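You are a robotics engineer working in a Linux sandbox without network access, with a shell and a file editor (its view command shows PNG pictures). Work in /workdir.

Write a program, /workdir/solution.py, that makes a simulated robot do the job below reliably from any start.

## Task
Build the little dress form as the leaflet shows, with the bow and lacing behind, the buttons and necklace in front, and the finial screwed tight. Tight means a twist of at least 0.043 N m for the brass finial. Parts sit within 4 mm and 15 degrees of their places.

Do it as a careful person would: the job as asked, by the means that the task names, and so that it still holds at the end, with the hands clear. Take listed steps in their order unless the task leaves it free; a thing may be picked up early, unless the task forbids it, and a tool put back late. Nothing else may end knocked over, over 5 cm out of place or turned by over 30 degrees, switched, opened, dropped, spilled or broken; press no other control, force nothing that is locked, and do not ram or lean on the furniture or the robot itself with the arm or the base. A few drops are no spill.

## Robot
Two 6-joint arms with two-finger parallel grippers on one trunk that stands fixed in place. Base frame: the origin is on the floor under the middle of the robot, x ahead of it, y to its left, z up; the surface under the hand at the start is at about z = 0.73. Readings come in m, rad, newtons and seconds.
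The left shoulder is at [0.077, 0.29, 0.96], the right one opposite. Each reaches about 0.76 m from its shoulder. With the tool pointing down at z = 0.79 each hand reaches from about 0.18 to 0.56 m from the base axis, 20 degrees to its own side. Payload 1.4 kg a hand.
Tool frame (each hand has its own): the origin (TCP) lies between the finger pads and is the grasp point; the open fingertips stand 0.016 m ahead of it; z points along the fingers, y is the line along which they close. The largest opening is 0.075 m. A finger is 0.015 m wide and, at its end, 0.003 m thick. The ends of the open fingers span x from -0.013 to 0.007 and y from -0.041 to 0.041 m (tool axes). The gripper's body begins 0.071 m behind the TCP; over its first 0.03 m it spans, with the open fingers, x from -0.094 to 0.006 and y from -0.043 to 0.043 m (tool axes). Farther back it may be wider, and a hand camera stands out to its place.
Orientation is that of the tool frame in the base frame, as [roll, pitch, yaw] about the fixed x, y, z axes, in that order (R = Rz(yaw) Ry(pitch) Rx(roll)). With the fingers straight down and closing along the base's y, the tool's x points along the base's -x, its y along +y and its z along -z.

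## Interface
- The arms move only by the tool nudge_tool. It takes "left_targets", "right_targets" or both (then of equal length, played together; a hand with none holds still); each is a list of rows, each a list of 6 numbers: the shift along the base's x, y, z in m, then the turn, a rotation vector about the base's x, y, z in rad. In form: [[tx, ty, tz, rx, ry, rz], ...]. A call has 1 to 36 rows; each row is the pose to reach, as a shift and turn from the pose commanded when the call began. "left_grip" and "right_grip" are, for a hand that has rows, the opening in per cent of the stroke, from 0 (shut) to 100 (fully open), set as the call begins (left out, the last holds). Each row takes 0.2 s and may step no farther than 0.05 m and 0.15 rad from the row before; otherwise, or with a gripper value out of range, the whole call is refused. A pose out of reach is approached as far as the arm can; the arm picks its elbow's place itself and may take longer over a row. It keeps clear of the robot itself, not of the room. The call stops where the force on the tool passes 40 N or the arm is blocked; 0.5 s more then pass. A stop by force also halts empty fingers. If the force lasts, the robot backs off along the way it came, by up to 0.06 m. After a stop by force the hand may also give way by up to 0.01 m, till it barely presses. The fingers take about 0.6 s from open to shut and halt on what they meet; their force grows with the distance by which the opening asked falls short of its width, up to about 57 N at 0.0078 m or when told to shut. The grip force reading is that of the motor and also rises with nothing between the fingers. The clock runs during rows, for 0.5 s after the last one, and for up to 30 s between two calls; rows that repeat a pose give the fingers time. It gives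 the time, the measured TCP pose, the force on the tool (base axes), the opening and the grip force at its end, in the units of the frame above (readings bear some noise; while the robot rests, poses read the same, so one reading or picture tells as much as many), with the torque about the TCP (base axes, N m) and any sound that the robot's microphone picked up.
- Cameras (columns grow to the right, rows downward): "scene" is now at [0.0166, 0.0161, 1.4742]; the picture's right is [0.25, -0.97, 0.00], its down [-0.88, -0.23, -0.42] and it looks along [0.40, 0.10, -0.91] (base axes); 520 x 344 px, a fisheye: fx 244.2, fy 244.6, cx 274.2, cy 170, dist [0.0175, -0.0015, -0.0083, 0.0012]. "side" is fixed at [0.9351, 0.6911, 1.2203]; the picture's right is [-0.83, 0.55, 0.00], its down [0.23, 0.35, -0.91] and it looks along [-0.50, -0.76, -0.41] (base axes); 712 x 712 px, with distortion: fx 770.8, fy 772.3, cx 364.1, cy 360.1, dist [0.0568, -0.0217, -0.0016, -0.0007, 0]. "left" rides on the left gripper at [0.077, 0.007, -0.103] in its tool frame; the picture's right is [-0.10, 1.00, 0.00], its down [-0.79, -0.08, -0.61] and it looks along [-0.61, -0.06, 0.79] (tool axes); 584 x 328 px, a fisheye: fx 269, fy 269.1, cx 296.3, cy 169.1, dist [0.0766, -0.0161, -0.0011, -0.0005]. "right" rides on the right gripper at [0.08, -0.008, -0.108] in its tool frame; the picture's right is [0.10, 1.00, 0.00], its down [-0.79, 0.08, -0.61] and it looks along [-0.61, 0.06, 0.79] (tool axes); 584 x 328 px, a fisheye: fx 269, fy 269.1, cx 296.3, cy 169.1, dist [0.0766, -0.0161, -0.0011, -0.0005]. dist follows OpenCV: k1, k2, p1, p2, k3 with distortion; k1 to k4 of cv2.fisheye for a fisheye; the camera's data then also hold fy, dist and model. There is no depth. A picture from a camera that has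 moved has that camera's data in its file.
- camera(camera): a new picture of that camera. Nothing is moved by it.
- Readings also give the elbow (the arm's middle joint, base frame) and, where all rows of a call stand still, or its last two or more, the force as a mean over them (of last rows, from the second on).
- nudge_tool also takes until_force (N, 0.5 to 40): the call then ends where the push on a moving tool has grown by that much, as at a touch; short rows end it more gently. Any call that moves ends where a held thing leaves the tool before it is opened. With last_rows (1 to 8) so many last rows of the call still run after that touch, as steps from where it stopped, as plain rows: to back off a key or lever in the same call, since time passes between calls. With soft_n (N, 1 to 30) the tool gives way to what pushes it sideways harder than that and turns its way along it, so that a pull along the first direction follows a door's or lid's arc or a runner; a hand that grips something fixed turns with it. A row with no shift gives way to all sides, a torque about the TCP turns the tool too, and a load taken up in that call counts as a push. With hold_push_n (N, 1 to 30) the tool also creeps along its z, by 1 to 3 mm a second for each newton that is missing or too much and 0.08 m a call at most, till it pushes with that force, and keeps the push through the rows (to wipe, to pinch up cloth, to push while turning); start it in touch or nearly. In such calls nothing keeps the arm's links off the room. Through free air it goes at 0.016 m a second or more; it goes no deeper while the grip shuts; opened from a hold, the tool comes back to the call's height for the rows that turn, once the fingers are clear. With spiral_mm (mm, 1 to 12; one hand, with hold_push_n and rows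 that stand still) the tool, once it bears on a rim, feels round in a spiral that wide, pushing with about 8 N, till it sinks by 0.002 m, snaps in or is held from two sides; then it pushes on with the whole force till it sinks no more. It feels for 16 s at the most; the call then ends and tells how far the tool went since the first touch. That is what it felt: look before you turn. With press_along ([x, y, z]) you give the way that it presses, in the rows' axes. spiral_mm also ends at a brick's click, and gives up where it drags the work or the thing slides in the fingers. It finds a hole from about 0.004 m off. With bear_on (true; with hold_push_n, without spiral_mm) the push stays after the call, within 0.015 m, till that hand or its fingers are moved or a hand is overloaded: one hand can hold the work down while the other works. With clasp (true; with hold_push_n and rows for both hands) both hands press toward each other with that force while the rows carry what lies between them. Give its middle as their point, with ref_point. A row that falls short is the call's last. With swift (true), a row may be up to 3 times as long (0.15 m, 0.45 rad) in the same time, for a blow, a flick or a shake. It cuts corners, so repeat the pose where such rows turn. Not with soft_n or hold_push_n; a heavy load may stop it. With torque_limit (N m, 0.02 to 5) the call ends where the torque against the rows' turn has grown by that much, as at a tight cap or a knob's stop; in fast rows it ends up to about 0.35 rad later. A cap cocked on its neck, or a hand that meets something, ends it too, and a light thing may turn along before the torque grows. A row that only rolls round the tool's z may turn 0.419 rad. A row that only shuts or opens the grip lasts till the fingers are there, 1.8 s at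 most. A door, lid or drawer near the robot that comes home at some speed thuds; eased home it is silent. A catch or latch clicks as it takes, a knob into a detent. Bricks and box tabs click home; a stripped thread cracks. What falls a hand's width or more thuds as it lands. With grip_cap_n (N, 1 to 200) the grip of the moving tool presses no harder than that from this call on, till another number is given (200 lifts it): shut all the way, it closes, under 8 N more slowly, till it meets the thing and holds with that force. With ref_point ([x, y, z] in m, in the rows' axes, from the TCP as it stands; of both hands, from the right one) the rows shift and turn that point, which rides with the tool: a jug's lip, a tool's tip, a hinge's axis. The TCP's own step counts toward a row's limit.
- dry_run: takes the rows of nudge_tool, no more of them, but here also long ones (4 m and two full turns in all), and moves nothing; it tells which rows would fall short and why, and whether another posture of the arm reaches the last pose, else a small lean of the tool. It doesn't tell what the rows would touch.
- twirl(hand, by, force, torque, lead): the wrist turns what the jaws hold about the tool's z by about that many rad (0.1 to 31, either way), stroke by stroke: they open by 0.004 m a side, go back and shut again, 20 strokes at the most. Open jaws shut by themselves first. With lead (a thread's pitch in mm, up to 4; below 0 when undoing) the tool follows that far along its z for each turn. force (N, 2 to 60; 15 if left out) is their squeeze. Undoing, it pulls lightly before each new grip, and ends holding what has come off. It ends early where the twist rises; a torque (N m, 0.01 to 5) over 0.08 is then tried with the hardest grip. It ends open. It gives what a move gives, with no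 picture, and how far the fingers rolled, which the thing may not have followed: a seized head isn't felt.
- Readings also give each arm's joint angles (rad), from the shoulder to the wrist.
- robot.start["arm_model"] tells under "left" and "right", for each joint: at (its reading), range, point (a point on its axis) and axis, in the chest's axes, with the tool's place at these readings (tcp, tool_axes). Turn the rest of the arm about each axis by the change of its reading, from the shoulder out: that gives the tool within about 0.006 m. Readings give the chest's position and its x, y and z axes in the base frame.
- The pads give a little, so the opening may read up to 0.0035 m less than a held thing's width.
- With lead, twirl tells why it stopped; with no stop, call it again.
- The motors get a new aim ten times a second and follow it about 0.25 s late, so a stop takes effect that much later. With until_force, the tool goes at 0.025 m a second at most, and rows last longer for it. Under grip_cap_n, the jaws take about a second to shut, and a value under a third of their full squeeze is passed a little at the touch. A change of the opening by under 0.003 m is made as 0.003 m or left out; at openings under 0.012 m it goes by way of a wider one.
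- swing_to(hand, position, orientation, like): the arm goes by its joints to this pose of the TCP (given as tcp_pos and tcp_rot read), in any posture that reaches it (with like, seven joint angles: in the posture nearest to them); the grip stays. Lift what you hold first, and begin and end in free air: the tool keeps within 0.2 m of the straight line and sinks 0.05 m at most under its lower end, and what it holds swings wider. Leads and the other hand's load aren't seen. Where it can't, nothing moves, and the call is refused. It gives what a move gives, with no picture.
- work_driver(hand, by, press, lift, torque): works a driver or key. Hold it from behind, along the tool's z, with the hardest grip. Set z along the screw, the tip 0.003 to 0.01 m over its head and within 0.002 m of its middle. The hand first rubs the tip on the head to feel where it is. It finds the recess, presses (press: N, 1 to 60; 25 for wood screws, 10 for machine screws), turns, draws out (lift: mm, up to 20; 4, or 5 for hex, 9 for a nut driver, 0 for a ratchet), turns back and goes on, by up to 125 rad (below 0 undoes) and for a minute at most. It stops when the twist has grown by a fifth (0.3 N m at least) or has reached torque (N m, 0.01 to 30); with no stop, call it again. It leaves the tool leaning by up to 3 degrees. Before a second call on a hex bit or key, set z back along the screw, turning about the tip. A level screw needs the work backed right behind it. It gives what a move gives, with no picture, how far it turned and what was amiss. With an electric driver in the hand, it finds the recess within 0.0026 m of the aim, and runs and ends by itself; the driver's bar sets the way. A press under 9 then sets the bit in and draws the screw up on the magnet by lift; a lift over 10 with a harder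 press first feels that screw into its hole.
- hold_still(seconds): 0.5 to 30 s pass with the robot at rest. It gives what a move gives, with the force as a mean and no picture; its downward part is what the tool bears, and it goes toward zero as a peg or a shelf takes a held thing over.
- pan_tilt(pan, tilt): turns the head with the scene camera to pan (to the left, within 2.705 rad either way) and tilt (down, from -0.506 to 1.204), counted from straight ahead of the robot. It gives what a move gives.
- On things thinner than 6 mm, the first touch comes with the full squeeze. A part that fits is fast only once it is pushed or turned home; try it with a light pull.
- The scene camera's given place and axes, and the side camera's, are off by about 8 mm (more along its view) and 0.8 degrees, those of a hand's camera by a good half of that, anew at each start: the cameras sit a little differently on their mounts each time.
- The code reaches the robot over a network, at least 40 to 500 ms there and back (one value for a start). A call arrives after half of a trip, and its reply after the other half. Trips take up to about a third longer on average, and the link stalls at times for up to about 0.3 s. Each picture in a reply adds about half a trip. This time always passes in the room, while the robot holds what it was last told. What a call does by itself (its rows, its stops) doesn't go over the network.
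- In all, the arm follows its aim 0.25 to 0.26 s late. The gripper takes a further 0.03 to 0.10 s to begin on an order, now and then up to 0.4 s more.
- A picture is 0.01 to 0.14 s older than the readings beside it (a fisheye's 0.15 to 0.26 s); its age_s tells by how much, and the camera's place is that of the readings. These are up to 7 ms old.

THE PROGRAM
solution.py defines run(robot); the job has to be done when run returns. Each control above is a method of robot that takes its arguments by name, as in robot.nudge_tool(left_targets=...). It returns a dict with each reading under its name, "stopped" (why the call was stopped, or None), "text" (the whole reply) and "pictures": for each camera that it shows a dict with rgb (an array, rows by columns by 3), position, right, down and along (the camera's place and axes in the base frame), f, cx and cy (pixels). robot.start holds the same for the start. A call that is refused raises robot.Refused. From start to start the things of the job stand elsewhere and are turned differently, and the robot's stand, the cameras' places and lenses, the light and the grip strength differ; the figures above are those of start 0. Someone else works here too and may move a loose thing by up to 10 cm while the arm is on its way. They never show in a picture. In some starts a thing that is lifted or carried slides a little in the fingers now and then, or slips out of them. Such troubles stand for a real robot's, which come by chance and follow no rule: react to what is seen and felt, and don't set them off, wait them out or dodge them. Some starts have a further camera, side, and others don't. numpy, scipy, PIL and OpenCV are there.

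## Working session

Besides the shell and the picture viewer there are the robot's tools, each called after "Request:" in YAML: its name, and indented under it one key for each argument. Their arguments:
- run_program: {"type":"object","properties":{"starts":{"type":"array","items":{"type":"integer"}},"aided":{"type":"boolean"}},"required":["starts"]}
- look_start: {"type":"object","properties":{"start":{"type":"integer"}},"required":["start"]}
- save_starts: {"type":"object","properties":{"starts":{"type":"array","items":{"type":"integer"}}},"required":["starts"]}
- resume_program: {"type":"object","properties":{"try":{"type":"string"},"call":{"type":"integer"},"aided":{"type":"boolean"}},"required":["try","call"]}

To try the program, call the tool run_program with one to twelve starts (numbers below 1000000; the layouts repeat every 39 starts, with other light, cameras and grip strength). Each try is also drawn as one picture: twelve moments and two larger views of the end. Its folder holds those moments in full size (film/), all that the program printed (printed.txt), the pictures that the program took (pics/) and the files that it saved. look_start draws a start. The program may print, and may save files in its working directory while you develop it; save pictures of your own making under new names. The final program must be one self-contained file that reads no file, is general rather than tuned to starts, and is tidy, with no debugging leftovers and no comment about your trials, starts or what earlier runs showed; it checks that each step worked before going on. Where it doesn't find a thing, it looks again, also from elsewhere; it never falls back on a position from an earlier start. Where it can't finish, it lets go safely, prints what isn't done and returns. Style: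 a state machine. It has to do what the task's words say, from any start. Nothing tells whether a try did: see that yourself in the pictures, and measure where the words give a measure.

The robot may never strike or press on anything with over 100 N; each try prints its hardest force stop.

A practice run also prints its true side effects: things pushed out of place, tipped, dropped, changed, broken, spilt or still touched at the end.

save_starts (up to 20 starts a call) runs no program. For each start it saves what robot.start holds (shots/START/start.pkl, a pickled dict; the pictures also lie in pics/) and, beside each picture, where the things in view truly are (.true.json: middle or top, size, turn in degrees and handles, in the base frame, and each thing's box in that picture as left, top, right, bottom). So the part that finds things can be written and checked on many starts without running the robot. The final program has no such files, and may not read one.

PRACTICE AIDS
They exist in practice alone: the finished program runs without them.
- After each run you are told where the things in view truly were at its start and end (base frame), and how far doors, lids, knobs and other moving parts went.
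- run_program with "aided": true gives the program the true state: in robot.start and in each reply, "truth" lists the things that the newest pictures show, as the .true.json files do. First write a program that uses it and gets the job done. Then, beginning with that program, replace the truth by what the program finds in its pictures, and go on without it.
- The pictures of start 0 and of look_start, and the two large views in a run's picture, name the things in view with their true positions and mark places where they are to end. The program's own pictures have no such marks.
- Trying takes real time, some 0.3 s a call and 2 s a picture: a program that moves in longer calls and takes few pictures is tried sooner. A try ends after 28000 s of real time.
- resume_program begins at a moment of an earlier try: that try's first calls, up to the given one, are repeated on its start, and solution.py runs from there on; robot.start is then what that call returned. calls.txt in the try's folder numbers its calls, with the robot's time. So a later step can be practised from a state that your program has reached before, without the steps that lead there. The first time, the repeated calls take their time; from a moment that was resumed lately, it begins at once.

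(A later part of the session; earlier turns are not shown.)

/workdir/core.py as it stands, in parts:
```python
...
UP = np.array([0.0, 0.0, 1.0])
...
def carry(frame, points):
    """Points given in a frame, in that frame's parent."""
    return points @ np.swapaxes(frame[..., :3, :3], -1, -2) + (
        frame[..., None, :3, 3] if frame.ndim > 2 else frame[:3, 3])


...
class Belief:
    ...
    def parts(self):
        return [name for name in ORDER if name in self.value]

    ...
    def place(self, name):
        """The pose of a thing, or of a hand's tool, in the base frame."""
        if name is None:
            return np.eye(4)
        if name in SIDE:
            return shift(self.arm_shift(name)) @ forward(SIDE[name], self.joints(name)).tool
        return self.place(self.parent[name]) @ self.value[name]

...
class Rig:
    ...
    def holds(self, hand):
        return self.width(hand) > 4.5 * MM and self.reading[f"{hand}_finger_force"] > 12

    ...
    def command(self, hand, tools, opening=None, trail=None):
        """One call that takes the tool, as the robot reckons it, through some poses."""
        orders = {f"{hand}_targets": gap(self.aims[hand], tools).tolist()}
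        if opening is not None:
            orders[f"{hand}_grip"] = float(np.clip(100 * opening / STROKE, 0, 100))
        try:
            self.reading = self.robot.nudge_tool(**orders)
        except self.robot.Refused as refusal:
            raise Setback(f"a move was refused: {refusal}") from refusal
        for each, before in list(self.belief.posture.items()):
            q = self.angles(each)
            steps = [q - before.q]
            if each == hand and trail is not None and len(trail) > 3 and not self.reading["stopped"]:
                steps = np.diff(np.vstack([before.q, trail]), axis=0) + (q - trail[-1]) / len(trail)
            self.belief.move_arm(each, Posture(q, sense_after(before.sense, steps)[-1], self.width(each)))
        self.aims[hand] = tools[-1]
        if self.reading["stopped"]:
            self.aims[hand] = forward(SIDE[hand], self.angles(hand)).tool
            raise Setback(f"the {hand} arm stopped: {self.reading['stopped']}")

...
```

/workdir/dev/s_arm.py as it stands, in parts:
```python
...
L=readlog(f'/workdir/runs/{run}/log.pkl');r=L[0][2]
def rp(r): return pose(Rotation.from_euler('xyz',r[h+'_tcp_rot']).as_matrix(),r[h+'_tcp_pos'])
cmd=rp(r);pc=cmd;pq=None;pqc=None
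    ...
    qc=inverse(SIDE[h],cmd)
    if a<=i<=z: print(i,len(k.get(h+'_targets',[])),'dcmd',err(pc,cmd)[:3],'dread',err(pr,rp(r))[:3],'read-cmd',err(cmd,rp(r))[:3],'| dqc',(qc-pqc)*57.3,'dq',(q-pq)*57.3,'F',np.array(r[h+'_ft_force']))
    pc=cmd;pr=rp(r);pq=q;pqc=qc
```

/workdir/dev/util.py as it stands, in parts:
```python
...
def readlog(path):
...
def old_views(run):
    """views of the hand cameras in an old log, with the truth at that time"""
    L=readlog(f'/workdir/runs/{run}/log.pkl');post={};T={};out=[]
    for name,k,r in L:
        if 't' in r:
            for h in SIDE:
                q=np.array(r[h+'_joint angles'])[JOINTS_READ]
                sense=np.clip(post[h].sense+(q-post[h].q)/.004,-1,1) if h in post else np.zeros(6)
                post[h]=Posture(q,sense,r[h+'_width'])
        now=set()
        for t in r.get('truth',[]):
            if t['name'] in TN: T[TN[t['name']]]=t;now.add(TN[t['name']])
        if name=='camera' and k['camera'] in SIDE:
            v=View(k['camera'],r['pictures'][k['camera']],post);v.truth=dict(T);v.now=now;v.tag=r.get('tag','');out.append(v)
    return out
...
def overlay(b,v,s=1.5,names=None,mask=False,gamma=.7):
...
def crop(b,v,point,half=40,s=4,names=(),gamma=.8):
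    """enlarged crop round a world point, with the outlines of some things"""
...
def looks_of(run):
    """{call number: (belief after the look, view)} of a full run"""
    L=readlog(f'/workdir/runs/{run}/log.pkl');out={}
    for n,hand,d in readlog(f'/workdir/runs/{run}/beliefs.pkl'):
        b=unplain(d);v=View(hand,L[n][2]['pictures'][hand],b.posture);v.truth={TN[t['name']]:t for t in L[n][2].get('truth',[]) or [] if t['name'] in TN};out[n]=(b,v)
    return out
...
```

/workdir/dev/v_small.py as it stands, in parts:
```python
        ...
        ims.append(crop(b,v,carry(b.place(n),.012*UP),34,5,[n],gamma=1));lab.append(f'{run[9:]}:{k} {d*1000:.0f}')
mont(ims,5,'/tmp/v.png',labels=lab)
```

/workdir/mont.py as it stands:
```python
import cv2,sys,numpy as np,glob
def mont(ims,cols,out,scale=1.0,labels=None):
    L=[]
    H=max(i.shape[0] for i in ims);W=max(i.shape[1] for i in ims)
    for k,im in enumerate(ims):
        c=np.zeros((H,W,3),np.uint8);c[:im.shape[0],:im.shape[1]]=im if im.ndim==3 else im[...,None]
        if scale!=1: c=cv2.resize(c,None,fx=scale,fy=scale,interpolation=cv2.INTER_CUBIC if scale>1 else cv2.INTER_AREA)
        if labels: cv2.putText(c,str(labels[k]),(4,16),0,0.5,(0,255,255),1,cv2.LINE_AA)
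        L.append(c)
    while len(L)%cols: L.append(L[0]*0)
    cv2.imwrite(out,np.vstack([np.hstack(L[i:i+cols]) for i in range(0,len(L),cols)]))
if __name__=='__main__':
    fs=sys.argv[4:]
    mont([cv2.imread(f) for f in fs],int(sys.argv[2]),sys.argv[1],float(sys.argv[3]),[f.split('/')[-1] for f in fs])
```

View /workdir/runs/029_start76/film.png

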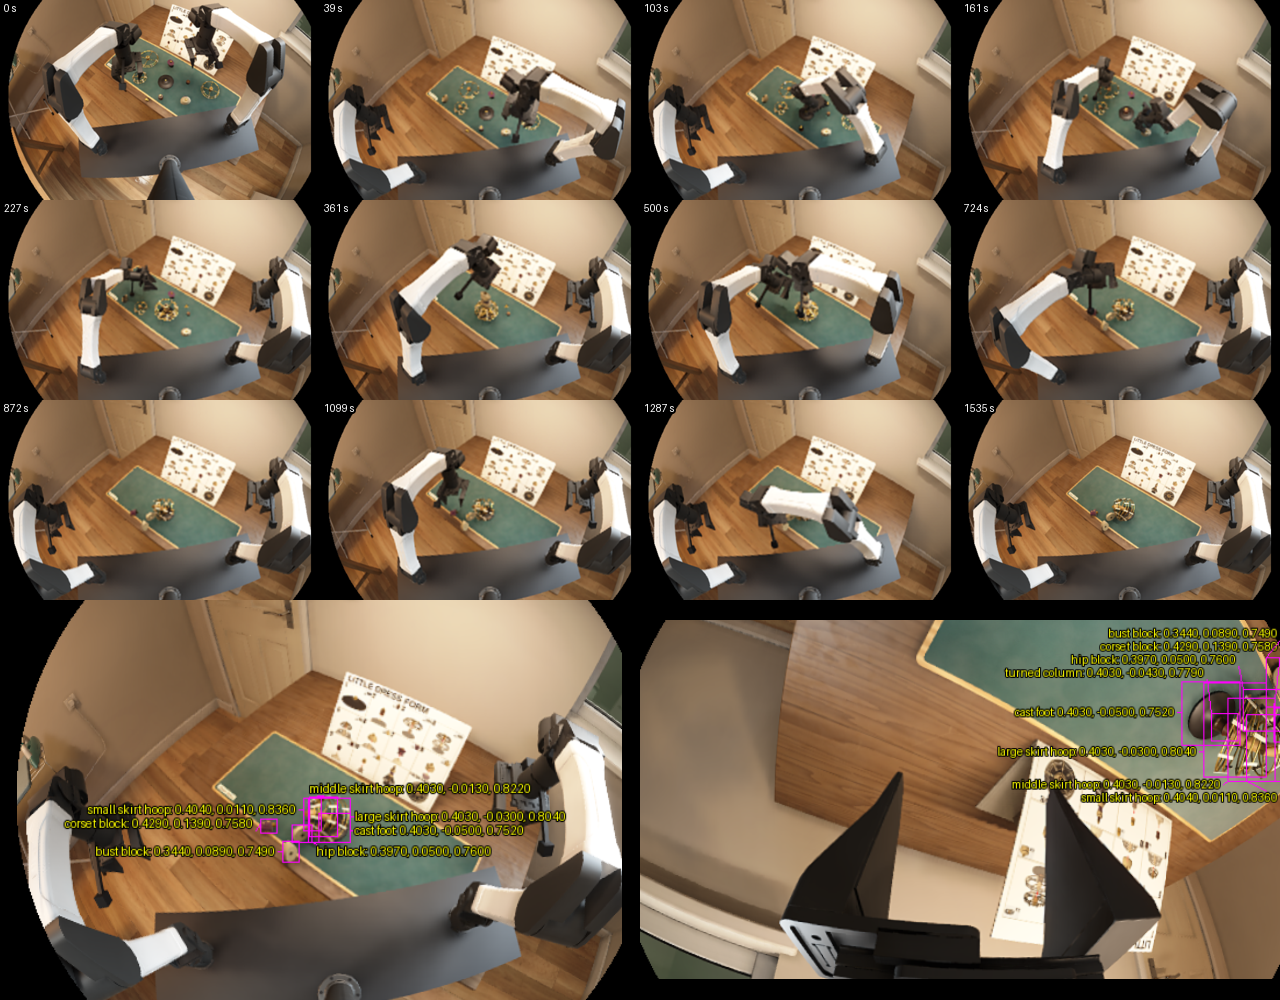

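```bash
cd /workdir/runs && sed -n '485,562p' 029_start76/notes.txt | cut -c1-235
```

```text
[417 t624 c83] glide r miss [0.5 0.5 0.7] [-0.1 -0.1  0.2]
[418 t625 c83] grip r 30 -> 29.8
[419 t629 c83] glide r miss [ 0.3  0.6 -0.1] [ 0.1  0.  -0. ]
[420 t629 c83] look l lef:0.97/0.90/109 boa:0.82/0.60/112 || foo(-1.8,0.7,0.8|-1|0/0) bus(-2.0,0.6,-0.0|4|1/0) nec(-1.4,-1.2,-0.4|2|0/0) fin(-0.8,-4.6,0.8|-33|2/0)
[420 t629 c83] twist [-4.8 -3.6 -5.3 -5.2 -5.3 -2.  -1.5 -5.6] wind 5.0 thread 1.4 [('cas', -135.0), ('lar', -145.0), ('mid', -150.0), ('sma', -156.0), ('bus', -172.0), ('nec', -176.0)]
[421 t629 c83] look r rig:0.94/0.73/107 boa:1.00/0.96/89 bus:0.86/0.50/70 nec:0.99/0.91/45 fin:0.87/0.53/41 || foo(-1.9,0.7,0.8|-1|0/0) bus(-2.0,0.6,-0.0|3|1/0) nec(-1.4,-1.1,-0.4|2|0/0) fin(-0.8,-4.7,0.8|-34|2/0)
[422 t631 c83] grip r 0 -> 16.1
[422 t631 c83] STATE screw 
[423 t635 c83] glide r miss [-0.6 -0.4  0.7] [ 0.1 -0.1  0.5]
[424 t637 c83] grip r 30 -> 30.0
[425 t641 c83] glide r miss [-0.7  0.3  0.5] [-0.  -0.2 -0.1]
[426 t641 c84] look l lef:0.97/0.90/109 boa:0.81/0.60/112 || foo(-1.9,0.8,0.8|-1|0/0) bus(-2.0,0.6,-0.0|3|1/0) nec(-1.4,-1.1,-0.4|3|0/0) fin(-0.8,-4.7,0.5|-19|2/0)
[426 t641 c84] twist [-4.8 -4.  -5.3 -5.3 -5.  -3.2 -1.7 -5.8] wind 5.1 thread 1.1 [('cas', -135.0), ('lar', -145.0), ('mid', -151.0), ('sma', -156.0), ('bus', -172.0), ('nec', -177.0)]
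[427 t641 c84] look r rig:0.96/0.73/107 boa:0.99/0.95/89 bus:0.86/0.53/70 nec:0.99/0.89/44 fin:0.87/0.51/38 || foo(-1.9,0.8,0.9|-1|0/0) bus(-1.9,0.6,-0.0|3|1/0) nec(-1.3,-1.2,-0.3|2|0/0) fin(-0.6,-4.9,0.6|-19|2/0)
[428 t642 c84] grip r 0 -> 15.9
[428 t642 c84] STATE screw 
[429 t646 c84] glide r miss [-0.3  0.4  1.1] [ 0.3 -0.1  0.3]
[430 t647 c84] grip r 30 -> 29.8
[431 t651 c84] glide r miss [-0.2  0.3  0.5] [ 0.2 -0.2 -0.2]
[432 t651 c84] look l lef:0.97/0.90/109 boa:0.82/0.60/112 || foo(-1.9,0.8,0.9|-1|0/0) bus(-1.9,0.7,-0.0|4|1/0) nec(-1.3,-1.2,-0.3|2|0/0) fin(-0.7,-4.9,1.3|-4|2/0)
[432 t651 c85] twist [-5.4 -3.5 -5.4 -5.3 -5.3 -2.8 -1.8 -5.9] wind 5.2 thread 0.8 [('cas', -135.0), ('lar', -146.0), ('mid', -151.0), ('sma', -156.0), ('bus', -173.0), ('nec', -177.0)]
[433 t651 c85] look r rig:0.95/0.75/107 boa:0.99/0.95/89 bus:0.85/0.50/67 nec:0.99/0.88/45 fin:0.84/0.56/40 || foo(-1.9,0.7,0.9|-1|0/0) bus(-1.9,0.6,-0.0|3|1/0) nec(-1.3,-1.3,-0.3|2|0/0) fin(-0.9,-5.1,1.3|-5|2/0)
[434 t653 c85] grip r 0 -> 15.9
[434 t653 c85] STATE screw 
[435 t655 c85] glide r miss [0.1 0.6 1.4] [ 0.5 -0.2  0.5]
[436 t655 c85] look l lef:0.97/0.90/109 boa:0.81/0.60/112 || foo(-2.0,0.8,0.9|-1|0/0) bus(-3.9,-4.4,-0.0|3|1/2) nec(-4.4,-6.2,-0.3|3|0/0) fin(-3.9,-10.1,0.2|33|2/0)
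[436 t655 c85] twist [-8.8 -0.2 -5.4 -5.4 -5.5 -2.9 -0.3 -5.6] wind 5.2 thread 0.7 [('cas', -135.0), ('lar', -146.0), ('mid', -151.0), ('sma', -156.0), ('bus', -173.0), ('nec', -178.0)]
[437 t658 c85] glide r miss [0.2 0.2 1.1] [ 0.1 -0.4  0.4]
[438 t658 c85] look l lef:0.97/0.90/109 boa:0.81/0.60/112 || foo(-1.9,0.8,0.9|-1|0/0) bus(-3.9,1.8,-0.1|8|3/2) nec(-3.4,0.6,-0.3|8|1/0) fin(-2.4,-2.7,0.2|-17|3/0)
[438 t658 c86] twist [-5.7 -3.1 -5.5 -5.5 -6.4 -3.1  1.  -5.4] wind 5.3 thread 0.6 [('cas', -135.0), ('lar', -146.0), ('mid', -151.0), ('sma', -157.0), ('bus', -173.0), ('nec', -178.0)]
[439 t660 c86] glide r miss [0.2 1.1 1.5] [ 0.2 -0.3  0.2]
[440 t660 c86] look l lef:0.97/0.90/109 boa:0.81/0.60/113 || foo(-1.9,1.0,0.9|-2|0/0) bus(-2.3,2.7,-0.1|8|2/2) nec(-1.5,2.3,-0.4|9|1/1) fin(-0.3,-1.2,1.0|19|3/0)
[440 t660 c86] twist [-5.5 -3.5 -5.5 -5.3 -4.7 -2.4 -0.2 -5.3] wind 5.2 thread 0.5 [('cas', -135.0), ('lar', -146.0), ('mid', -151.0), ('sma', -157.0), ('bus', -173.0), ('nec', -179.0)]
[441 t662 c86] grip r 30 -> 29.8
[442 t666 c86] glide r miss [0.  0.4 0.6] [ 0.2 -0.1 -0. ]
[443 t666 c87] look l lef:0.97/0.90/109 boa:0.81/0.60/113 || foo(-1.9,1.1,0.9|-2|0/0) bus(1.6,1.7,-0.1|8|1/0) nec(3.6,0.9,-0.4|7|1/0) fin(4.8,-2.8,0.9|17|3/0)
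[443 t666 c87] twist [-4.2 -4.7 -5.3 -5.2 -4.  -3.6  1.1 -5.3] wind 5.1 thread 0.5 [('cas', -135.0), ('lar', -146.0), ('mid', -151.0), ('sma', -156.0), ('bus', -172.0), ('nec', -176.0)]
[444 t666 c87] look r rig:0.96/0.76/107 boa:1.00/0.97/90 bus:0.89/0.58/71 nec:0.97/0.79/46 fin:0.69/0.50/35 || foo(-1.9,0.9,0.9|-2|0/0) bus(-1.7,0.8,-0.1|3|1/0) nec(-0.9,-0.3,-0.3|3|1/0) fin(-0.0,-4.2,1.1|13|2/0)
[445 t668 c87] glide r miss [ 0.6 -0.6 -0.6] [-0.2  0.1 -0. ]
[446 t668 c87] look r rig:0.96/0.74/107 boa:1.00/0.96/91 bus:0.87/0.59/69 nec:0.99/0.91/42 fin:0.82/0.46/39 || foo(-1.9,0.8,0.9|-2|0/0) bus(-1.7,0.6,-0.1|3|1/0) nec(-0.9,-0.5,-0.3|2|1/0) fin(-0.1,-4.3,1.1|12|2/0)
[447 t670 c87] grip r 0 -> 0.0
[447 t670 c87] STATE recover the fingers missed the finial @close_on:1984 < take:2294 < screw:2527 < g:2621
[448 t670 c87] grip r 30 -> 30.0
[449 t672 c87] glide r miss [0.7 0.3 0.3] [-0.  -0.1  0.1]
[449 t672 c87] STATE decide 
[449 t672 c87] STATE take_finial 
[450 t676 c88] travel l off [ 0.2 -0.4  0.4 -0.2 -0.4 -0.1]
[451 t677 c88] travel r off [ 0.   0.4 -0.5  0.6 -0.1 -0.1]
[452 t681 c88] travel l off [ 0.1  0.  -0.5  1.   0.3  0.2]
[452 t681 c88] watch True
[453 t681 c88] look l lef:0.99/0.93/109 boa:0.92/0.78/112 bus:0.89/0.62/65 nec:0.90/0.73/39 fin:0.84/0.54/43 || foo(-1.9,0.6,0.9|-2|0/0) bus(-0.8,1.4,-0.0|-2|1/0) nec(-1.1,-0.7,-0.3|-3|1/0) fin(-0.4,-4.4,1.0|10|2/0)
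[454 t681 c88] look r rig:0.96/0.79/107 boa:1.00/0.98/66 bus:0.89/0.64/66 nec:0.98/0.78/65 fin:0.73/0.34/82 || foo(-1.9,0.6,0.9|-2|0/0) bus(-0.9,1.3,-0.0|-1|1/0) nec(-1.1,-0.6,-0.3|-2|0/0) fin(-0.5,-4.4,1.0|11|2/0)
[455 t684 c88] glide r miss [-0.1  0.8  1.4] [-0.2  0.1 -0. ]
[456 t684 c89] look l lef:0.99/0.94/109 boa:0.91/0.78/112 bus:0.90/0.63/67 nec:0.97/0.78/39 fin:0.84/0.53/44 || foo(-1.8,0.6,0.9|-2|0/0) bus(-1.0,1.3,-0.0|-1|1/0) nec(-1.2,-0.6,-0.3|-2|0/0) fin(-0.6,-4.3,1.0|11|2/0)
[457 t684 c89] look r rig:0.95/0.74/107 boa:0.99/0.95/75 bus:0.87/0.65/88 nec:0.99/0.84/63 fin:0.83/0.38/77 || foo(-1.8,0.6,0.9|-2|0/0) bus(-1.0,1.3,-0.0|-1|1/0) nec(-1.3,-0.6,-0.3|-2|0/0) fin(-0.6,-4.4,1.0|11|2/0)
[458 t686 c89] glide r miss [0.4 0.2 0.2] [-0.3  0.2 -0.1]
[459 t686 c89] look r rig:0.98/0.79/107 boa:0.99/0.95/80 bus:0.89/0.63/87 nec:0.98/0.80/61 fin:0.86/0.48/64 || foo(-1.7,0.6,0.9|-2|0/0) bus(-1.1,1.2,-0.1|-1|2/0) nec(-1.2,-0.7,-0.3|-2|0/0) fin(-0.6,-4.5,1.0|11|2/0)
[460 t687 c89] glide r miss [-0.9 -0.3 -1. ] [-0.   0.2 -0.1]
[461 t687 c89] look r rig:0.96/0.77/107 boa:0.99/0.96/80 bus:0.89/0.64/83 nec:0.96/0.73/56 fin:0.82/0.41/57 || foo(-1.7,0.5,0.9|-2|0/0) bus(-1.1,1.2,-0.1|-1|2/0) nec(-1.2,-0.7,-0.3|-2|0/0) fin(-0.6,-4.6,0.9|11|2/0)
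[462 t688 c89] glide r miss [ 0.4  0.1 -0.5] [ 0.2 -0.3  0.1]
[463 t688 c90] look r rig:0.97/0.80/107 boa:0.99/0.96/80 bus:0.89/0.64/85 nec:0.94/0.73/59 fin:0.85/0.45/58 || foo(-1.7,0.6,0.9|-2|0/0) bus(-1.1,1.2,-0.1|-1|2/0) nec(-1.2,-0.8,-0.3|-2|0/0) fin(-0.5,-4.7,0.9|12|2/0)
[464 t690 c90] grip r 0 -> 0.0
[464 t690 c90] STATE recover the fingers missed the finial @close_on:1984 < take:2294 < take_finial:2517 < g:2621
[465 t691 c90] grip r 30 -> 30.0
[466 t693 c90] glide r miss [1.  0.3 0.1] [ 0.3 -0.9  0.5]
[466 t693 c90] STATE decide 
[466 t693 c90] STATE take_finial 
[467 t696 c90] travel l off [ 0.3  0.   0.3 -0.4 -0.1  0.1]
[468 t697 c90] travel r off [-0.1 -0.1  0.  -0.1 -0.2 -0.8]
[469 t701 c90] travel l off [-0.5 -0.5 -0.  -0.4  3.1 -0.9]
[469 t701 c90] watch True
[470 t701 c91] look l lef:0.90/0.78/109 boa:0.52/0.26/120 bus:0.31/0.09/58 nec:0.01/0.00/29 fin:0.00/0.00/47 || foo(-1.5,1.3,0.9|-2|0/0) bus(57.0,-135.0,183.9|39|2/117) nec(220.9,-421.9,945.7|23|0/104) fin(225.6,-411.8,965.9|-13|2/104)
[471 t701 c91] look r rig:0.90/0.72/107 boa:0.99/0.92/64 bus:0.48/0.17/52 nec:0.44/0.15/40 fin:0.52/0.10/17 || foo(-1.5,1.3,0.9|-2|0/0) bus(57.0,-135.1,183.9|39|2/117) nec(220.9,-422.0,945.7|23|0/104) fin(225.6,-412.1,965.9|-14|2/104)
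[471 t701 c92] STATE recover the finial isn't where it was expected @confirm:1934 < look_at:1939 < come:2284 < take_finial:2516 < g:2621
[472 t705 c92] glide l miss [-5.3 -4.6 -1.4] [-1.   1.3 -0.4]
[473 t707 c92] glide r miss [0.6 0.2 0.3] [ 0.1 -0.2  0.1]
[473 t707 c92] STATE examine 
[474 t711 c92] travel l off [ 1.   0.6 -2.1  4.8  1.4 -2.3]
```

```bash
cd /workdir/dev && export OMP_NUM_THREADS=1 && cat > /tmp/v2.py <<'EOF'
from util import *
run='029_start76';L=readlog(f'/workdir/runs/{run}/log.pkl');Ls=looks_of(run)
for k in list(range(446,453))+list(range(463,475)):
    n,a,r=L[k]
    if n=='nudge_tool':
        h='left' if 'left_targets' in a else 'right'
        print(k,h,len(a[h+'_targets']),a.get(h+'_grip'),r['stopped'],np.array(r[h+'_tcp_pos'])*1000,r[h+'_ft_force'],r[h+'_width'],r[h+'_finger_force'],r['text'][-150:].replace('\n',' ') if 'ound' in r['text'] or 'thud' in r['text'] else '')
ims=[];lab=[]
for k in (433,444,446,453,456,463,470,471):
    b,v=Ls[k];p=carry(b.place('finial'),0*UP);ims.append(crop(b,v,p,45,4,b.parts()) if k<470 else cv2.resize(overlay(b,v,1),(360,360)));lab.append(f'{k}{v.hand[0]}')
mont(ims,4,'/tmp/v.png',labels=lab)
for k,(b,v) in Ls.items():
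    if 310<k<465 and v.hand=='right' and b.parent.get('finial')=='neck': print(k,b.value['finial'][:3,3]*1000,end='; ')
EOF
python3 - < /tmp/v2.py
```

```text
447 right 1 0.0 None [405.7 -62.5 981.1] [1.7, 0.0, 0.5] 0.0 40.4 
448 right 1 40.0 None [405.4 -62.3 980.7] [0.9, 0.5, -0.6] 0.03 0.0 
449 right 7 None None [ 405.9  -62.  1019.5] [-3.1, -0.9, -2.3] 0.03 0.0 
450 left 15 None None [ 235.   397.1 1021.7] [1.6, 1.2, 2.1] 0.0748 0.1 
451 right 3 39.333333333333336 None [ 404.8  -57.2 1018.6] [0.4, 0.3, -0.9] 0.03 0.1 
452 left 15 100.0 None [465.   67.5 915. ] [-3.3, 1.5, -0.4] 0.0748 0.1 
464 right 1 0.0 None [406.1 -63.7 980.5] [-0.7, 1.0, 0.0] 0.0 40.5 
465 right 1 40.0 None [406.1 -63.6 980.5] [-0.7, -0.2, -0.9] 0.03 0.0 
466 right 7 None None [ 407.3  -63.1 1020.2] [-2.8, -1.0, -2.2] 0.03 0.0 ition: [0.0001, -0.0001, 0.9601] chest axes: [[1.0, 0.0, 0.0], [0.0, 1.0, 0.0], [0.0, 0.0, 1.0]] head pan, tilt: [-0.152, 1.0] heard: thud, thud, thud
467 left 15 None None [ 236.2  398.3 1020.4] [0.9, 1.7, 2.3] 0.0748 0.1 
468 right 2 39.333333333333336 None [ 404.7  -55.2 1019.9] [-2.9, -1.5, -1.5] 0.03 0.0 
469 left 15 100.0 None [431.5  65.1 883.1] [0.6, 6.0, 6.3] 0.0742 0.0 
472 left 7 None None [426.3  61.9 922.4] [1.4, -0.5, -1.1] 0.0748 0.0 
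473 right 7 None None [ 405.6  -55.5 1060.4] [-3.8, -0.9, -2.4] 0.03 0.0 
474 left 17 100.0 None [ 439.4  -15.9 1040.4] [-3.4, -0.9, -0.9] 0.0748 0.0 
317 [ 0.14  0.16 23.45]; 323 [ 0.26  0.26 23.18]; 325 [ 0.33  0.24 23.17]; 331 [ 0.42  0.36 22.88]; 333 [ 0.36  0.38 22.85]; 339 [ 0.33  0.57 22.62]; 345 [ 0.29  0.86 22.4 ]; 351 [ 0.38  0.9  22.21]; 357 [ 0.3   1.11 21.9 ]; 359 [ 0.33  1.08 21.9 ]; 365 [ 0.27  1.16 21.65]; 371 [ 0.19  1.49 21.38]; 373 [ 0.18  1.6  21.33]; 379 [ 0.15  1.92 21.13]; 385 [-0.04  2.1  21.01]; 391 [-0.05  2.44 20.7 ]; 397 [-0.01  2.74 20.44]; 403 [ 0.02  2.99 20.15]; 409 [ 0.14  3.29 19.94]; 415 [ 0.1   3.53 19.68]; 421 [ 0.04  3.66 19.37]; 427 [ 0.05  3.7  19.11]; 433 [ 0.16  3.78 18.83]; 444 [-0.1   3.76 18.6 ]; 446 [ 0.01  3.72 18.6 ]; 454 [ 0.18  3.62 18.53]; 457 [ 0.18  3.71 18.48]; 459 [ 0.19  3.74 18.46]; 461 [ 0.2   3.78 18.43]; 463 [ 0.17  3.83 18.42]; 
```

View /tmp/v.png

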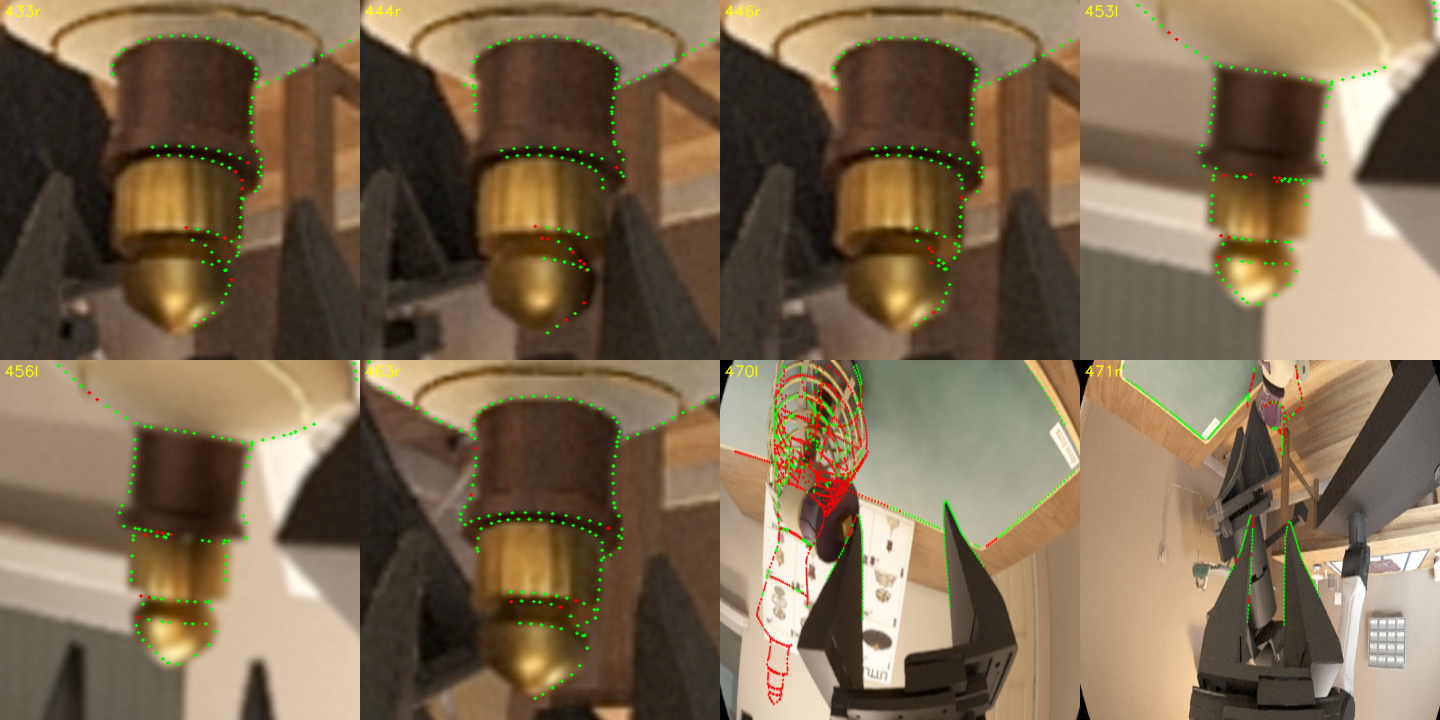

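```bash
cd /workdir/runs && for s in 65 39; do echo == $s; grep -B5 -A14 "STATE recover the hip" 029_start$s/notes.txt | cut -c1-190; done; grep -B6 -A12 "STATE recover the finial isn" 029_start65/notes.txt | cut -c1-190; grep -h "grip . 0 ->" 029_*/notes.txt | awk '{print int($NF*2)/2}' | sort -n | uniq -c | tr '\n' ';'
```

```text
== 65
[190 t316 c47] STATE decide 
[190 t316 c47] STATE fetch hip right ease 1.00 tilt 30 skew 0 seat
[191 t322 c47] travel l off [ 0.5  0.1  0.1 -0.4 -0.2  0.4]
[192 t325 c47] travel r off [-0.  -0.2 -0.1 -0.  -0.4 -0.1]
[193 t325 c48] look r rig:0.99/0.91/108 boa:0.70/0.55/79 mid:0.74/0.47/226 sma:0.81/0.57/152 hip:0.29/0.11/136 || foo(4.9,1.8,0.8|-0|0/0) mid(4.8,1.0,0.4|-0|0/0) sma(4.8,1.8,0.3|-0|0/0) hip(
[193 t325 c48] STATE recover the hip isn't where it was expected @confirm:1934 < pick:2018 < fetch:2487 < g:2621
[194 t328 c48] glide r miss [ 0.9  0.6 -0.9] [ 0.1 -0.1  0. ]
[194 t328 c48] STATE examine 
[194 t328 c48] STATE decide 
[194 t328 c48] STATE search 
[195 t332 c48] travel r off [-0.  -0.1  0.4 -0.5  0.1 -0. ]
[196 t336 c48] travel l off [ 0.  -0.2  0.1 -0.  -0.2 -0.1]
[198 t339 c48] travel l off [ 0.1 -0.1  0.2 -0.1  0.3  0.3]
[200 t344 c48] travel l off [ 0.1 -0.3  0.1 -0.1 -0.2 -0.2]
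[201 t347 c48] travel r off [-0.1 -0.1 -0.1  0.2 -0.1  0.1]
[203 t350 c48] travel r off [-0.2  0.   0.2 -0.2  0.3  0.1]
[204 t350 c56] found hip:0.69
[204 t350 c57] STATE decide 
[204 t350 c58] STATE fetch hip left ease 0.57 tilt 40 skew 0 spot [648.5 220.6] lean 0
[205 t365 c58] travel r off [ 0.1 -0.1 -0.1  0.1 -0.1 -0.3]
== 39
[108 t192 c36] STATE decide 
[108 t192 c38] STATE fetch hip right ease 1.00 tilt 30 skew 0 spot [ 324.3 -160.1] lean 0
[109 t199 c38] travel l off [ 0.5 -0.5  0.2 -0.6  0.   0.7]
[110 t203 c38] travel r off [-0.1 -0.  -0.2  0.3 -0.1 -0.3]
[111 t203 c38] look r rig:0.96/0.86/108 boa:0.88/0.61/91 hip:0.10/0.01/142 || foo(5.6,2.3,0.7|-2|0/0) hip(88.1,32.7,0.9|4|0/0)
[111 t203 c38] STATE recover the hip isn't where it was expected @confirm:1934 < pick:2018 < fetch:2487 < g:2621
[112 t206 c38] glide r miss [ 0.2 -0.  -1.1] [ 0. -0. -0.]
[112 t206 c38] STATE examine 
[112 t206 c38] STATE decide 
[112 t206 c38] STATE search 
[113 t210 c39] travel r off [ 0.1 -0.3  0.4 -0.5  0.3  0.3]
[114 t214 c39] travel l off [ 0.2 -0.4  0.1  0.1 -0.1  0.6]
[116 t218 c39] travel l off [-0.   0.  -0.2 -0.1 -0.1 -0.4]
[118 t223 c39] travel l off [-0.1  0.   0.  -0.2  0.1  0.3]
[119 t227 c39] travel r off [ 0.1  0.3 -0.4  0.5 -0.   0.2]
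[121 t231 c39] travel r off [-0.1 -0.2  0.3 -0.3 -0.1 -0.3]
[122 t231 c46] found hip:0.65
[122 t231 c47] STATE decide 
[122 t231 c48] STATE fetch hip right ease 0.96 tilt 25 skew 0 spot [ 340.4 -141. ] lean 0
[123 t243 c48] travel r off [-0.1 -0.1  0.1 -0.2 -0.3 -0.5]
[345 t593 c79] glide r miss [-0.7  1.5  0.2] [-0.1 -0.1  0.5]
[346 t595 c79] grip r 30 -> 29.7
[347 t599 c79] glide r miss [-0.2  0.8  1.1] [ 0.2 -0.2 -0.2]
[348 t599 c79] look l lef:0.98/0.90/107 boa:0.93/0.90/108 || foo(4.5,2.4,0.8|-0|0/0) bus(3.5,1.3,-0.7|29|0/0) nec(4.8,2.1,-1.4|32|0/0) fin(4.8,2.0,-0.9|-19|0/0)
[348 t599 c79] twist [-1.9 -2.  -4.7 -5.4 -5.8 -5.8 -5.7 -5.5] wind 4.4 thread 5.9 [('cas', -135.0), ('lar', -139.0), ('mid', -53.0), ('sma', -149.0), ('bus', -165.0), ('nec', -168.0)]
[349 t599 c80] look r rig:0.92/0.74/108 boa:0.99/0.97/59 cor:0.91/0.66/59 bus:0.84/0.54/82 nec:0.98/0.77/42 || foo(4.5,2.3,0.8|-0|0/0) bus(5.1,2.3,-0.7|-2|0/0) nec(5.0,2.2,-1.4|-5|0/0) fin(5
[349 t599 c80] STATE recover the finial isn't where it was expected @confirm:1934 < look_at:1939 < take:2290 < screw:2527 < g:2621
[350 t602 c80] glide r miss [2.  0.6 1. ] [ 0.1 -0.3  0. ]
[350 t602 c80] STATE examine 
[351 t605 c80] travel l off [ 0.1  0.1 -0.2  0.   0.2  0.1]
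[351 t605 c80] watch True
[352 t605 c80] look l lef:0.97/0.87/107 boa:1.00/0.97/36 cor:0.96/0.73/65 bus:0.98/0.81/67 nec:0.97/0.62/64 || foo(4.5,2.3,0.8|-0|0/0) cor(6.0,1.6,-0.4|-4|0/0) bus(5.1,2.2,-0.7|-2|0/0) nec(5
[352 t605 c80] find_on_form True
[352 t605 c80] STATE decide 
[352 t605 c80] STATE take_finial 
[353 t611 c80] travel l off [-0.2 -0.2  0.1 -0.1 -0.4 -0.6]
[354 t612 c80] travel r off [-0.1 -0.3  0.5 -0.7 -0.1  0.1]
[355 t617 c80] travel l off [-0.1  0.4 -0.6  0.5  0.1  0.1]
[355 t617 c80] watch True
      2 0;     20 7.5;     27 8;      3 15.5;     64 16;     76 16.5;      2 21;      6 21.5;
```

```bash
cd /workdir/runs && grep -B4 -A3 "STATE recover the hoops" 029_start39/notes.txt | cut -c1-220; grep -B6 -A3 "STATE recover the finial needs" 029_start39/notes.txt | cut -c1-220; for s in 1 52 56 65 39; do echo == $s; grep "twist" 029_start$s/notes.txt | tail -9 | cut -c1-210; grep END 029_start$s/notes.txt; done
```

```text
[388 t642 c85] glide r miss [ 0.6 -0.   0.8] [-0.4 -0.1  0.4]
[389 t643 c85] grip r 30 -> 29.2
[390 t647 c85] glide r miss [0.8 0.5 0.5] [ 0.3 -0.3 -0.3]
[391 t647 c85] look l lef:0.98/0.83/109 boa:0.51/0.27/97 || foo(5.6,3.9,0.8|-0|0/0) bus(5.8,3.7,-0.6|20|1/0) nec(7.6,4.6,-1.2|25|0/0) fin(7.8,4.6,-0.7|-36|0/0)
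[391 t647 c86] STATE recover the hoops can't be made out @read_twist:2324 < g:2621 < stroke:2368 < screw:2523 < g:2621
[392 t650 c86] glide r miss [1.6 0.6 1.2] [ 0.1 -0.2  0. ]
[392 t650 c86] STATE decide 
[392 t650 c86] STATE take_finial 
--
[627 t1040 c121] glide r miss [0.5 0.5 0.4] [ 0.2 -0.2  0.3]
[628 t1041 c122] grip r 30 -> 29.4
[629 t1043 c122] glide r miss [ 0.2  0.3 -2.6] [-0.1  0.1  0.1]
[630 t1043 c122] look l lef:0.97/0.84/108 boa:0.73/0.48/94 || foo(4.4,3.2,0.8|1|0/0) bus(3.5,2.3,-0.0|10|1/0) nec(3.7,2.6,-0.9|7|1/0) fin(2.5,1.3,-0.4|-41|1/0)
[630 t1043 c122] STATE recover the hoops can't be made out @read_twist:2324 < g:2621 < straighten:2542 < g:2621
[630 t1043 c122] STATE decide 
[630 t1043 c122] STATE inspect 
[631 t1045 c122] travel l off [-0. -0.  0. -0.  0. -0.]
[631 t1045 c122] watch True
[632 t1045 c122] look l lef:0.97/0.85/108 boa:0.73/0.46/94 || foo(4.4,3.4,0.8|1|0/0) bus(4.9,3.1,-0.0|3|1/0) nec(4.7,3.1,-0.9|-1|1/0) fin(3.4,2.0,-0.4|40|1/0)
[632 t1045 c123] STATE recover the hoops can't be made out @read_twist:2324 < g:2621 < inspect:2535 < g:2621
[632 t1045 c123] STATE decide 
[632 t1045 c123] STATE inspect 
[633 t1047 c123] travel l off [-0. -0.  0.  0.  0. -0.]
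[28 t48 c24] STATE decide 
[28 t48 c24] STATE fetch finial right ease 0.23 tilt 47 skew 0 spot [ 298.1 -405.4] lean 21
[29 t74 c24] travel r off [ 0.1 -0.1 -0.1  0.2  0.4 -0.4]
[30 t74 c24] look r rig:1.00/0.95/108 boa:0.43/0.32/59 fin:0.87/0.64/77 || foo(6.2,2.8,0.6|-3|0/0) fin(5.8,0.4,0.5|-1|85/90)
[31 t76 c25] glide r miss [ 0.4 -0.1  0.6] [-0.1 -0.2  0.1]
[32 t76 c25] look r rig:0.99/0.94/108 boa:0.39/0.23/54 fin:0.92/0.63/72 || foo(6.2,2.8,0.6|-3|0/0) fin(5.8,0.3,0.3|-0|86/90)
[32 t76 c25] STATE recover the finial needs another grasp @pick:2020 < fetch:2487 < g:2621
[33 t79 c25] glide r miss [ 0.2  0.1 -1. ] [ 0.1 -0.1  0.1]
[33 t79 c25] STATE decide 
[33 t79 c25] STATE fetch finial right ease 0.21 tilt 41 skew 0 spot [ 316.4 -436.6] lean 21
== 1
[438 t755 c92] twist [ -5.7  -5.3  -5.8  -5.2  -5.8 -11.8  -0.6  -5.5] wind 5.5 thread -0.1 [('cas', -90.0), ('lar', 169.0), ('mid', 163.0), ('sma', 158.0), ('bus', -129.0), ('nec', 46.0)]
[441 t761 c93] twist [ -4.8  -6.1  -5.6  -5.3  -5.3 -10.1  -3.3  -5.7] wind 5.4 thread -0.1 [('cas', -90.0), ('lar', 169.0), ('mid', 163.0), ('sma', 158.0), ('bus', -128.0), ('nec', 48.0)]
[445 t766 c94] twist [-7.5 -5.  -5.8 -6.  -7.9 -8.9 -3.1 -5.9] wind 6.0 thread -0.1 [('cas', -90.0), ('lar', 167.0), ('mid', 162.0), ('sma', 155.0), ('bus', -133.0), ('nec', 39.0)]
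[447 t768 c94] twist [ -8.7  -8.   -7.3  -7.4  -9.  -11.5  -2.3  -6. ] wind 7.6 thread -0.1 [('cas', -90.0), ('lar', 163.0), ('mid', 156.0), ('sma', 148.0), ('bus', -145.0), ('nec', 23.0)]
[449 t771 c95] twist [-10.9 -11.9  -9.4 -10.  -10.9  -9.6  -6.4  -7.8] wind 10.1 thread -0.2 [('cas', -90.0), ('lar', 157.0), ('mid', 148.0), ('sma', 138.0), ('bus', -163.0), ('nec', 3.0)]
[453 t778 c95] twist [ -6.3  -5.1  -5.5  -5.3  -5.  -11.7  -2.1  -4.8] wind 5.5 thread -0.1 [('cas', -90.0), ('lar', 168.0), ('mid', 163.0), ('sma', 157.0), ('bus', -129.0), ('nec', 46.0)]
[456 t783 c96] twist [ -6.6  -4.6  -5.6  -5.3  -4.6 -13.9  -0.4  -4.7] wind 5.5 thread -0.1 [('cas', -90.0), ('lar', 168.0), ('mid', 163.0), ('sma', 157.0), ('bus', -129.0), ('nec', 46.0)]
[471 t813 c99] twist [-7.5  4.7  5.  -0.3  3.6  1.6  2.  -5.9] wind -1.6 thread -0.4 [('cas', -90.0), ('lar', 177.0), ('mid', -178.0), ('sma', -178.0), ('bus', -87.0), ('nec', 90.0)]
[473 t816 c100] twist [-6.9  4.2  4.7  0.1  7.1 -5.1 -1.9 -6.8] wind -1.7 thread -0.4 [('cas', -90.0), ('lar', 177.0), ('mid', -178.0), ('sma', -178.0), ('bus', -87.0), ('nec', 90.0)]
[475 t825 c100] END rss 407 wall 1952
== 52
[484 t854 c88] twist [-4.6 -4.2 -6.1 -5.  -5.9 -7.6  1.2 -5.3] wind 5.3 thread 0.1 [('cas', -135.0), ('lar', 124.0), ('mid', 118.0), ('sma', -157.0), ('bus', -174.0), ('nec', -180.0)]
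[486 t858 c89] twist [-5.4 -5.8 -6.4 -6.2 -7.7 -9.5 -3.3 -5.1] wind 6.2 thread 0.0 [('cas', -135.0), ('lar', 121.0), ('mid', 115.0), ('sma', -161.0), ('bus', 179.0), ('nec', 170.0)]
[490 t866 c89] twist [-4.7 -4.3 -6.  -5.1 -6.6 -7.7 -2.8 -5.1] wind 5.3 thread -0.0 [('cas', -135.0), ('lar', 123.0), ('mid', 118.0), ('sma', -157.0), ('bus', -174.0), ('nec', -178.0)]
[499 t876 c91] twist [ -6.7  -6.6  -7.1  -7.5  -9.2 -10.5  -3.8  -5.4] wind 7.2 thread 0.0 [('cas', -135.0), ('lar', 119.0), ('mid', 112.0), ('sma', -165.0), ('bus', 172.0), ('nec', 162.0)]
[501 t879 c91] twist [-10.1  -9.8  -8.8 -10.  -13.2 -13.2  -4.1  -7.1] wind 9.5 thread -0.0 [('cas', -135.0), ('lar', 113.0), ('mid', 103.0), ('sma', -176.0), ('bus', 153.0), ('nec', 140.0)]
[505 t886 c92] twist [-5.8 -3.6 -5.9 -5.1 -6.8 -7.8 -2.4 -5.5] wind 5.3 thread -0.1 [('cas', -135.0), ('lar', 123.0), ('mid', 118.0), ('sma', -158.0), ('bus', -174.0), ('nec', -179.0)]
[508 t891 c93] twist [-6.1 -3.2 -6.  -5.1 -6.3 -8.1 -2.1 -5.2] wind 5.4 thread -0.1 [('cas', -135.0), ('lar', 123.0), ('mid', 118.0), ('sma', -158.0), ('bus', -174.0), ('nec', -179.0)]
[525 t927 c95] twist [ -5.1   5.7   3.8 -10.7  -4.9   4.3   7.7  -4. ] wind 2.7 thread -0.4 [('cas', -135.0), ('lar', 133.0), ('mid', 137.0), ('sma', -133.0), ('bus', -133.0), ('nec', -135.0)]
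[527 t930 c96] twist [ -7.1   7.7   4.  -11.3  -2.1   4.    7.3  -4.1] wind 2.9 thread -0.4 [('cas', -135.0), ('lar', 133.0), ('mid', 137.0), ('sma', -133.0), ('bus', -133.0), ('nec', -135.0)]
[529 t939 c96] END rss 352 wall 2155
== 56
[462 t678 c92] twist [-6.1 -6.2 -6.1 -5.4 -6.2 -9.   0.6 -5.6] wind 5.8 thread -0.1 [('cas', -135.0), ('lar', -147.0), ('mid', -153.0), ('sma', -158.0), ('bus', -176.0), ('nec', 178.0)]
[465 t683 c92] twist [-6.8 -5.6 -5.9 -4.9 -5.3 -6.8 -2.1 -5.2] wind 5.5 thread -0.1 [('cas', -135.0), ('lar', -147.0), ('mid', -152.0), ('sma', -158.0), ('bus', -174.0), ('nec', -179.0)]
[469 t687 c93] twist [ -7.2  -5.2  -6.9  -5.4  -6.7 -10.5  -0.2  -5.4] wind 6.2 thread -0.2 [('cas', -135.0), ('lar', -148.0), ('mid', -154.0), ('sma', -160.0), ('bus', -179.0), ('nec', 175.0)]
[471 t689 c93] twist [-9.3 -9.6 -7.8 -7.7 -8.9 -2.4 -2.6 -6.3] wind 8.1 thread -0.3 [('cas', -135.0), ('lar', -153.0), ('mid', -161.0), ('sma', -170.0), ('bus', 165.0), ('nec', 158.0)]
[473 t692 c94] twist [-12.2 -11.2  -9.7 -10.1 -10.7  -6.   -4.1  -8.2] wind 10.3 thread -0.3 [('cas', -135.0), ('lar', -158.0), ('mid', -168.0), ('sma', -178.0), ('bus', 150.0), ('nec', 142.0)]
[477 t697 c94] twist [-6.7 -5.5 -5.8 -4.8 -6.7 -7.9 -0.3 -5.3] wind 5.5 thread -0.3 [('cas', -135.0), ('lar', -147.0), ('mid', -152.0), ('sma', -158.0), ('bus', -174.0), ('nec', -179.0)]
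[480 t701 c95] twist [-6.5 -5.7 -5.8 -5.1 -5.4 -9.6  1.1 -5.5] wind 5.6 thread -0.3 [('cas', -135.0), ('lar', -147.0), ('mid', -152.0), ('sma', -158.0), ('bus', -174.0), ('nec', -179.0)]
[497 t733 c98] twist [-6.7  4.1  4.5 -7.7 -3.3  5.9  5.9 -5.5] wind 1.5 thread -0.5 [('cas', -135.0), ('lar', -138.0), ('mid', -133.0), ('sma', -133.0), ('bus', -133.0), ('nec', -135.0)]
[499 t735 c99] twist [-8.1  5.2  4.7 -8.6 -0.2  5.7  6.4 -5.7] wind 1.8 thread -0.5 [('cas', -135.0), ('lar', -138.0), ('mid', -133.0), ('sma', -133.0), ('bus', -133.0), ('nec', -135.0)]
[501 t745 c99] END rss 353 wall 1842
== 65
[517 t894 c104] twist [-3.6 -7.8 -5.3 -5.3 -4.7 -7.4 -4.  -5.3] wind 5.4 thread -0.1 [('cas', -135.0), ('lar', -146.0), ('mid', -61.0), ('sma', -157.0), ('bus', -173.0), ('nec', -179.0)]
[520 t901 c104] twist [ -2.9  -8.4  -5.3  -5.2  -8.8 -14.5 -17.3  -5.6] wind 5.3 thread -0.2 [('cas', -135.0), ('lar', -146.0), ('mid', -61.0), ('sma', -157.0), ('bus', -173.0), ('nec', -178.0)]
[528 t909 c105] twist [-10.7  -3.6  -6.3  -6.1  -6.5  -6.6  -3.5  -6.2] wind 6.4 thread -0.5 [('cas', -135.0), ('lar', -149.0), ('mid', -65.0), ('sma', -162.0), ('bus', 178.0), ('nec', 169.0)]
[530 t912 c106] twist [ -9.9  -9.9  -8.2  -8.3  -6.9 -10.4  -1.9  -6.3] wind 8.6 thread -0.5 [('cas', -135.0), ('lar', -155.0), ('mid', -73.0), ('sma', -171.0), ('bus', 162.0), ('nec', 150.0)]
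[532 t914 c106] twist [-12.  -11.   -9.4  -9.8  -7.4 -10.5  -7.9  -8.4] wind 10.0 thread -0.5 [('cas', -135.0), ('lar', -158.0), ('mid', -77.0), ('sma', -177.0), ('bus', 152.0), ('nec', 138.0)]
[536 t921 c107] twist [-4.7 -7.1 -5.4 -5.1 -5.1 -6.9 -5.4 -5.7] wind 5.4 thread -0.6 [('cas', -135.0), ('lar', -147.0), ('mid', -62.0), ('sma', -157.0), ('bus', -174.0), ('nec', -179.0)]
[539 t928 c108] twist [-4.3 -8.  -5.  -5.  -6.3 -9.  -3.  -4.9] wind 5.2 thread -0.6 [('cas', -135.0), ('lar', -147.0), ('mid', -62.0), ('sma', -157.0), ('bus', -174.0), ('nec', -179.0)]
[555 t953 c110] twist [-5.6  4.8  4.3 -7.2  2.3  1.7  5.7 -5.8] wind 1.2 thread -0.7 [('cas', -135.0), ('lar', -136.0), ('mid', -41.0), ('sma', -132.0), ('bus', -131.0), ('nec', -134.0)]
[557 t956 c111] twist [-6.   5.   4.5 -8.5  6.8 -1.   6.1 -6.4] wind 1.7 thread -0.7 [('cas', -135.0), ('lar', -136.0), ('mid', -41.0), ('sma', -132.0), ('bus', -131.0), ('nec', -134.0)]
[559 t966 c111] END rss 414 wall 2220
== 39
[580 t958 c114] twist [-6.9 -6.3 -5.4 -5.5 -6.3 -8.1 -3.4 -6.9] wind 5.7 thread 0.1 [('cas', -135.0), ('lar', -147.0), ('mid', -153.0), ('sma', -158.0), ('bus', -174.0), ('nec', -90.0)]
[583 t962 c115] twist [-6.5 -6.9 -5.5 -5.2 -5.9 -8.8 -0.1 -8. ] wind 5.6 thread 0.2 [('cas', -135.0), ('lar', -147.0), ('mid', -153.0), ('sma', -158.0), ('bus', -174.0), ('nec', -90.0)]
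[597 t986 c117] twist [-6.8  2.4  3.7 -7.2  4.4  0.5  5.8 -5.1] wind 1.8 thread -0.0 [('cas', -135.0), ('lar', -139.0), ('mid', -135.0), ('sma', -134.0), ('bus', -133.0), ('nec', -46.0)]
[599 t990 c118] twist [-7.6  3.4  3.6 -7.9  7.  -1.5  1.6 -5.6] wind 2.1 thread -0.0 [('cas', -135.0), ('lar', -139.0), ('mid', -135.0), ('sma', -134.0), ('bus', -133.0), ('nec', -46.0)]
[614 t1019 c119] twist [-5.2  7.9  4.4 -6.  -1.7  4.8 10.2 -5.6] wind 0.4 thread -0.2 [('cas', -135.0), ('lar', -133.0), ('mid', -128.0), ('sma', -127.0), ('bus', -126.0), ('nec', -38.0)]
[616 t1021 c120] twist [-5.7  7.7  4.8 -6.7  1.9 -1.1 12.9 -5.6] wind 0.6 thread -0.2 [('cas', -135.0), ('lar', -133.0), ('mid', -128.0), ('sma', -127.0), ('bus', -126.0), ('nec', -38.0)]
[630 t1043 c122] STATE recover the hoops can't be made out @read_twist:2324 < g:2621 < straighten:2542 < g:2621
[632 t1045 c123] STATE recover the hoops can't be made out @read_twist:2324 < g:2621 < inspect:2535 < g:2621
[634 t1047 c123] twist [-8.9  1.9  6.  -8.4 10.4 -8.9 10.1 -6.3] wind 1.6 thread -0.2 [('cas', -135.0), ('lar', -136.0), ('mid', -135.0), ('sma', -135.0), ('bus', -134.0), ('nec', -46.0)]
[636 t1057 c123] END rss 301 wall 2460
```

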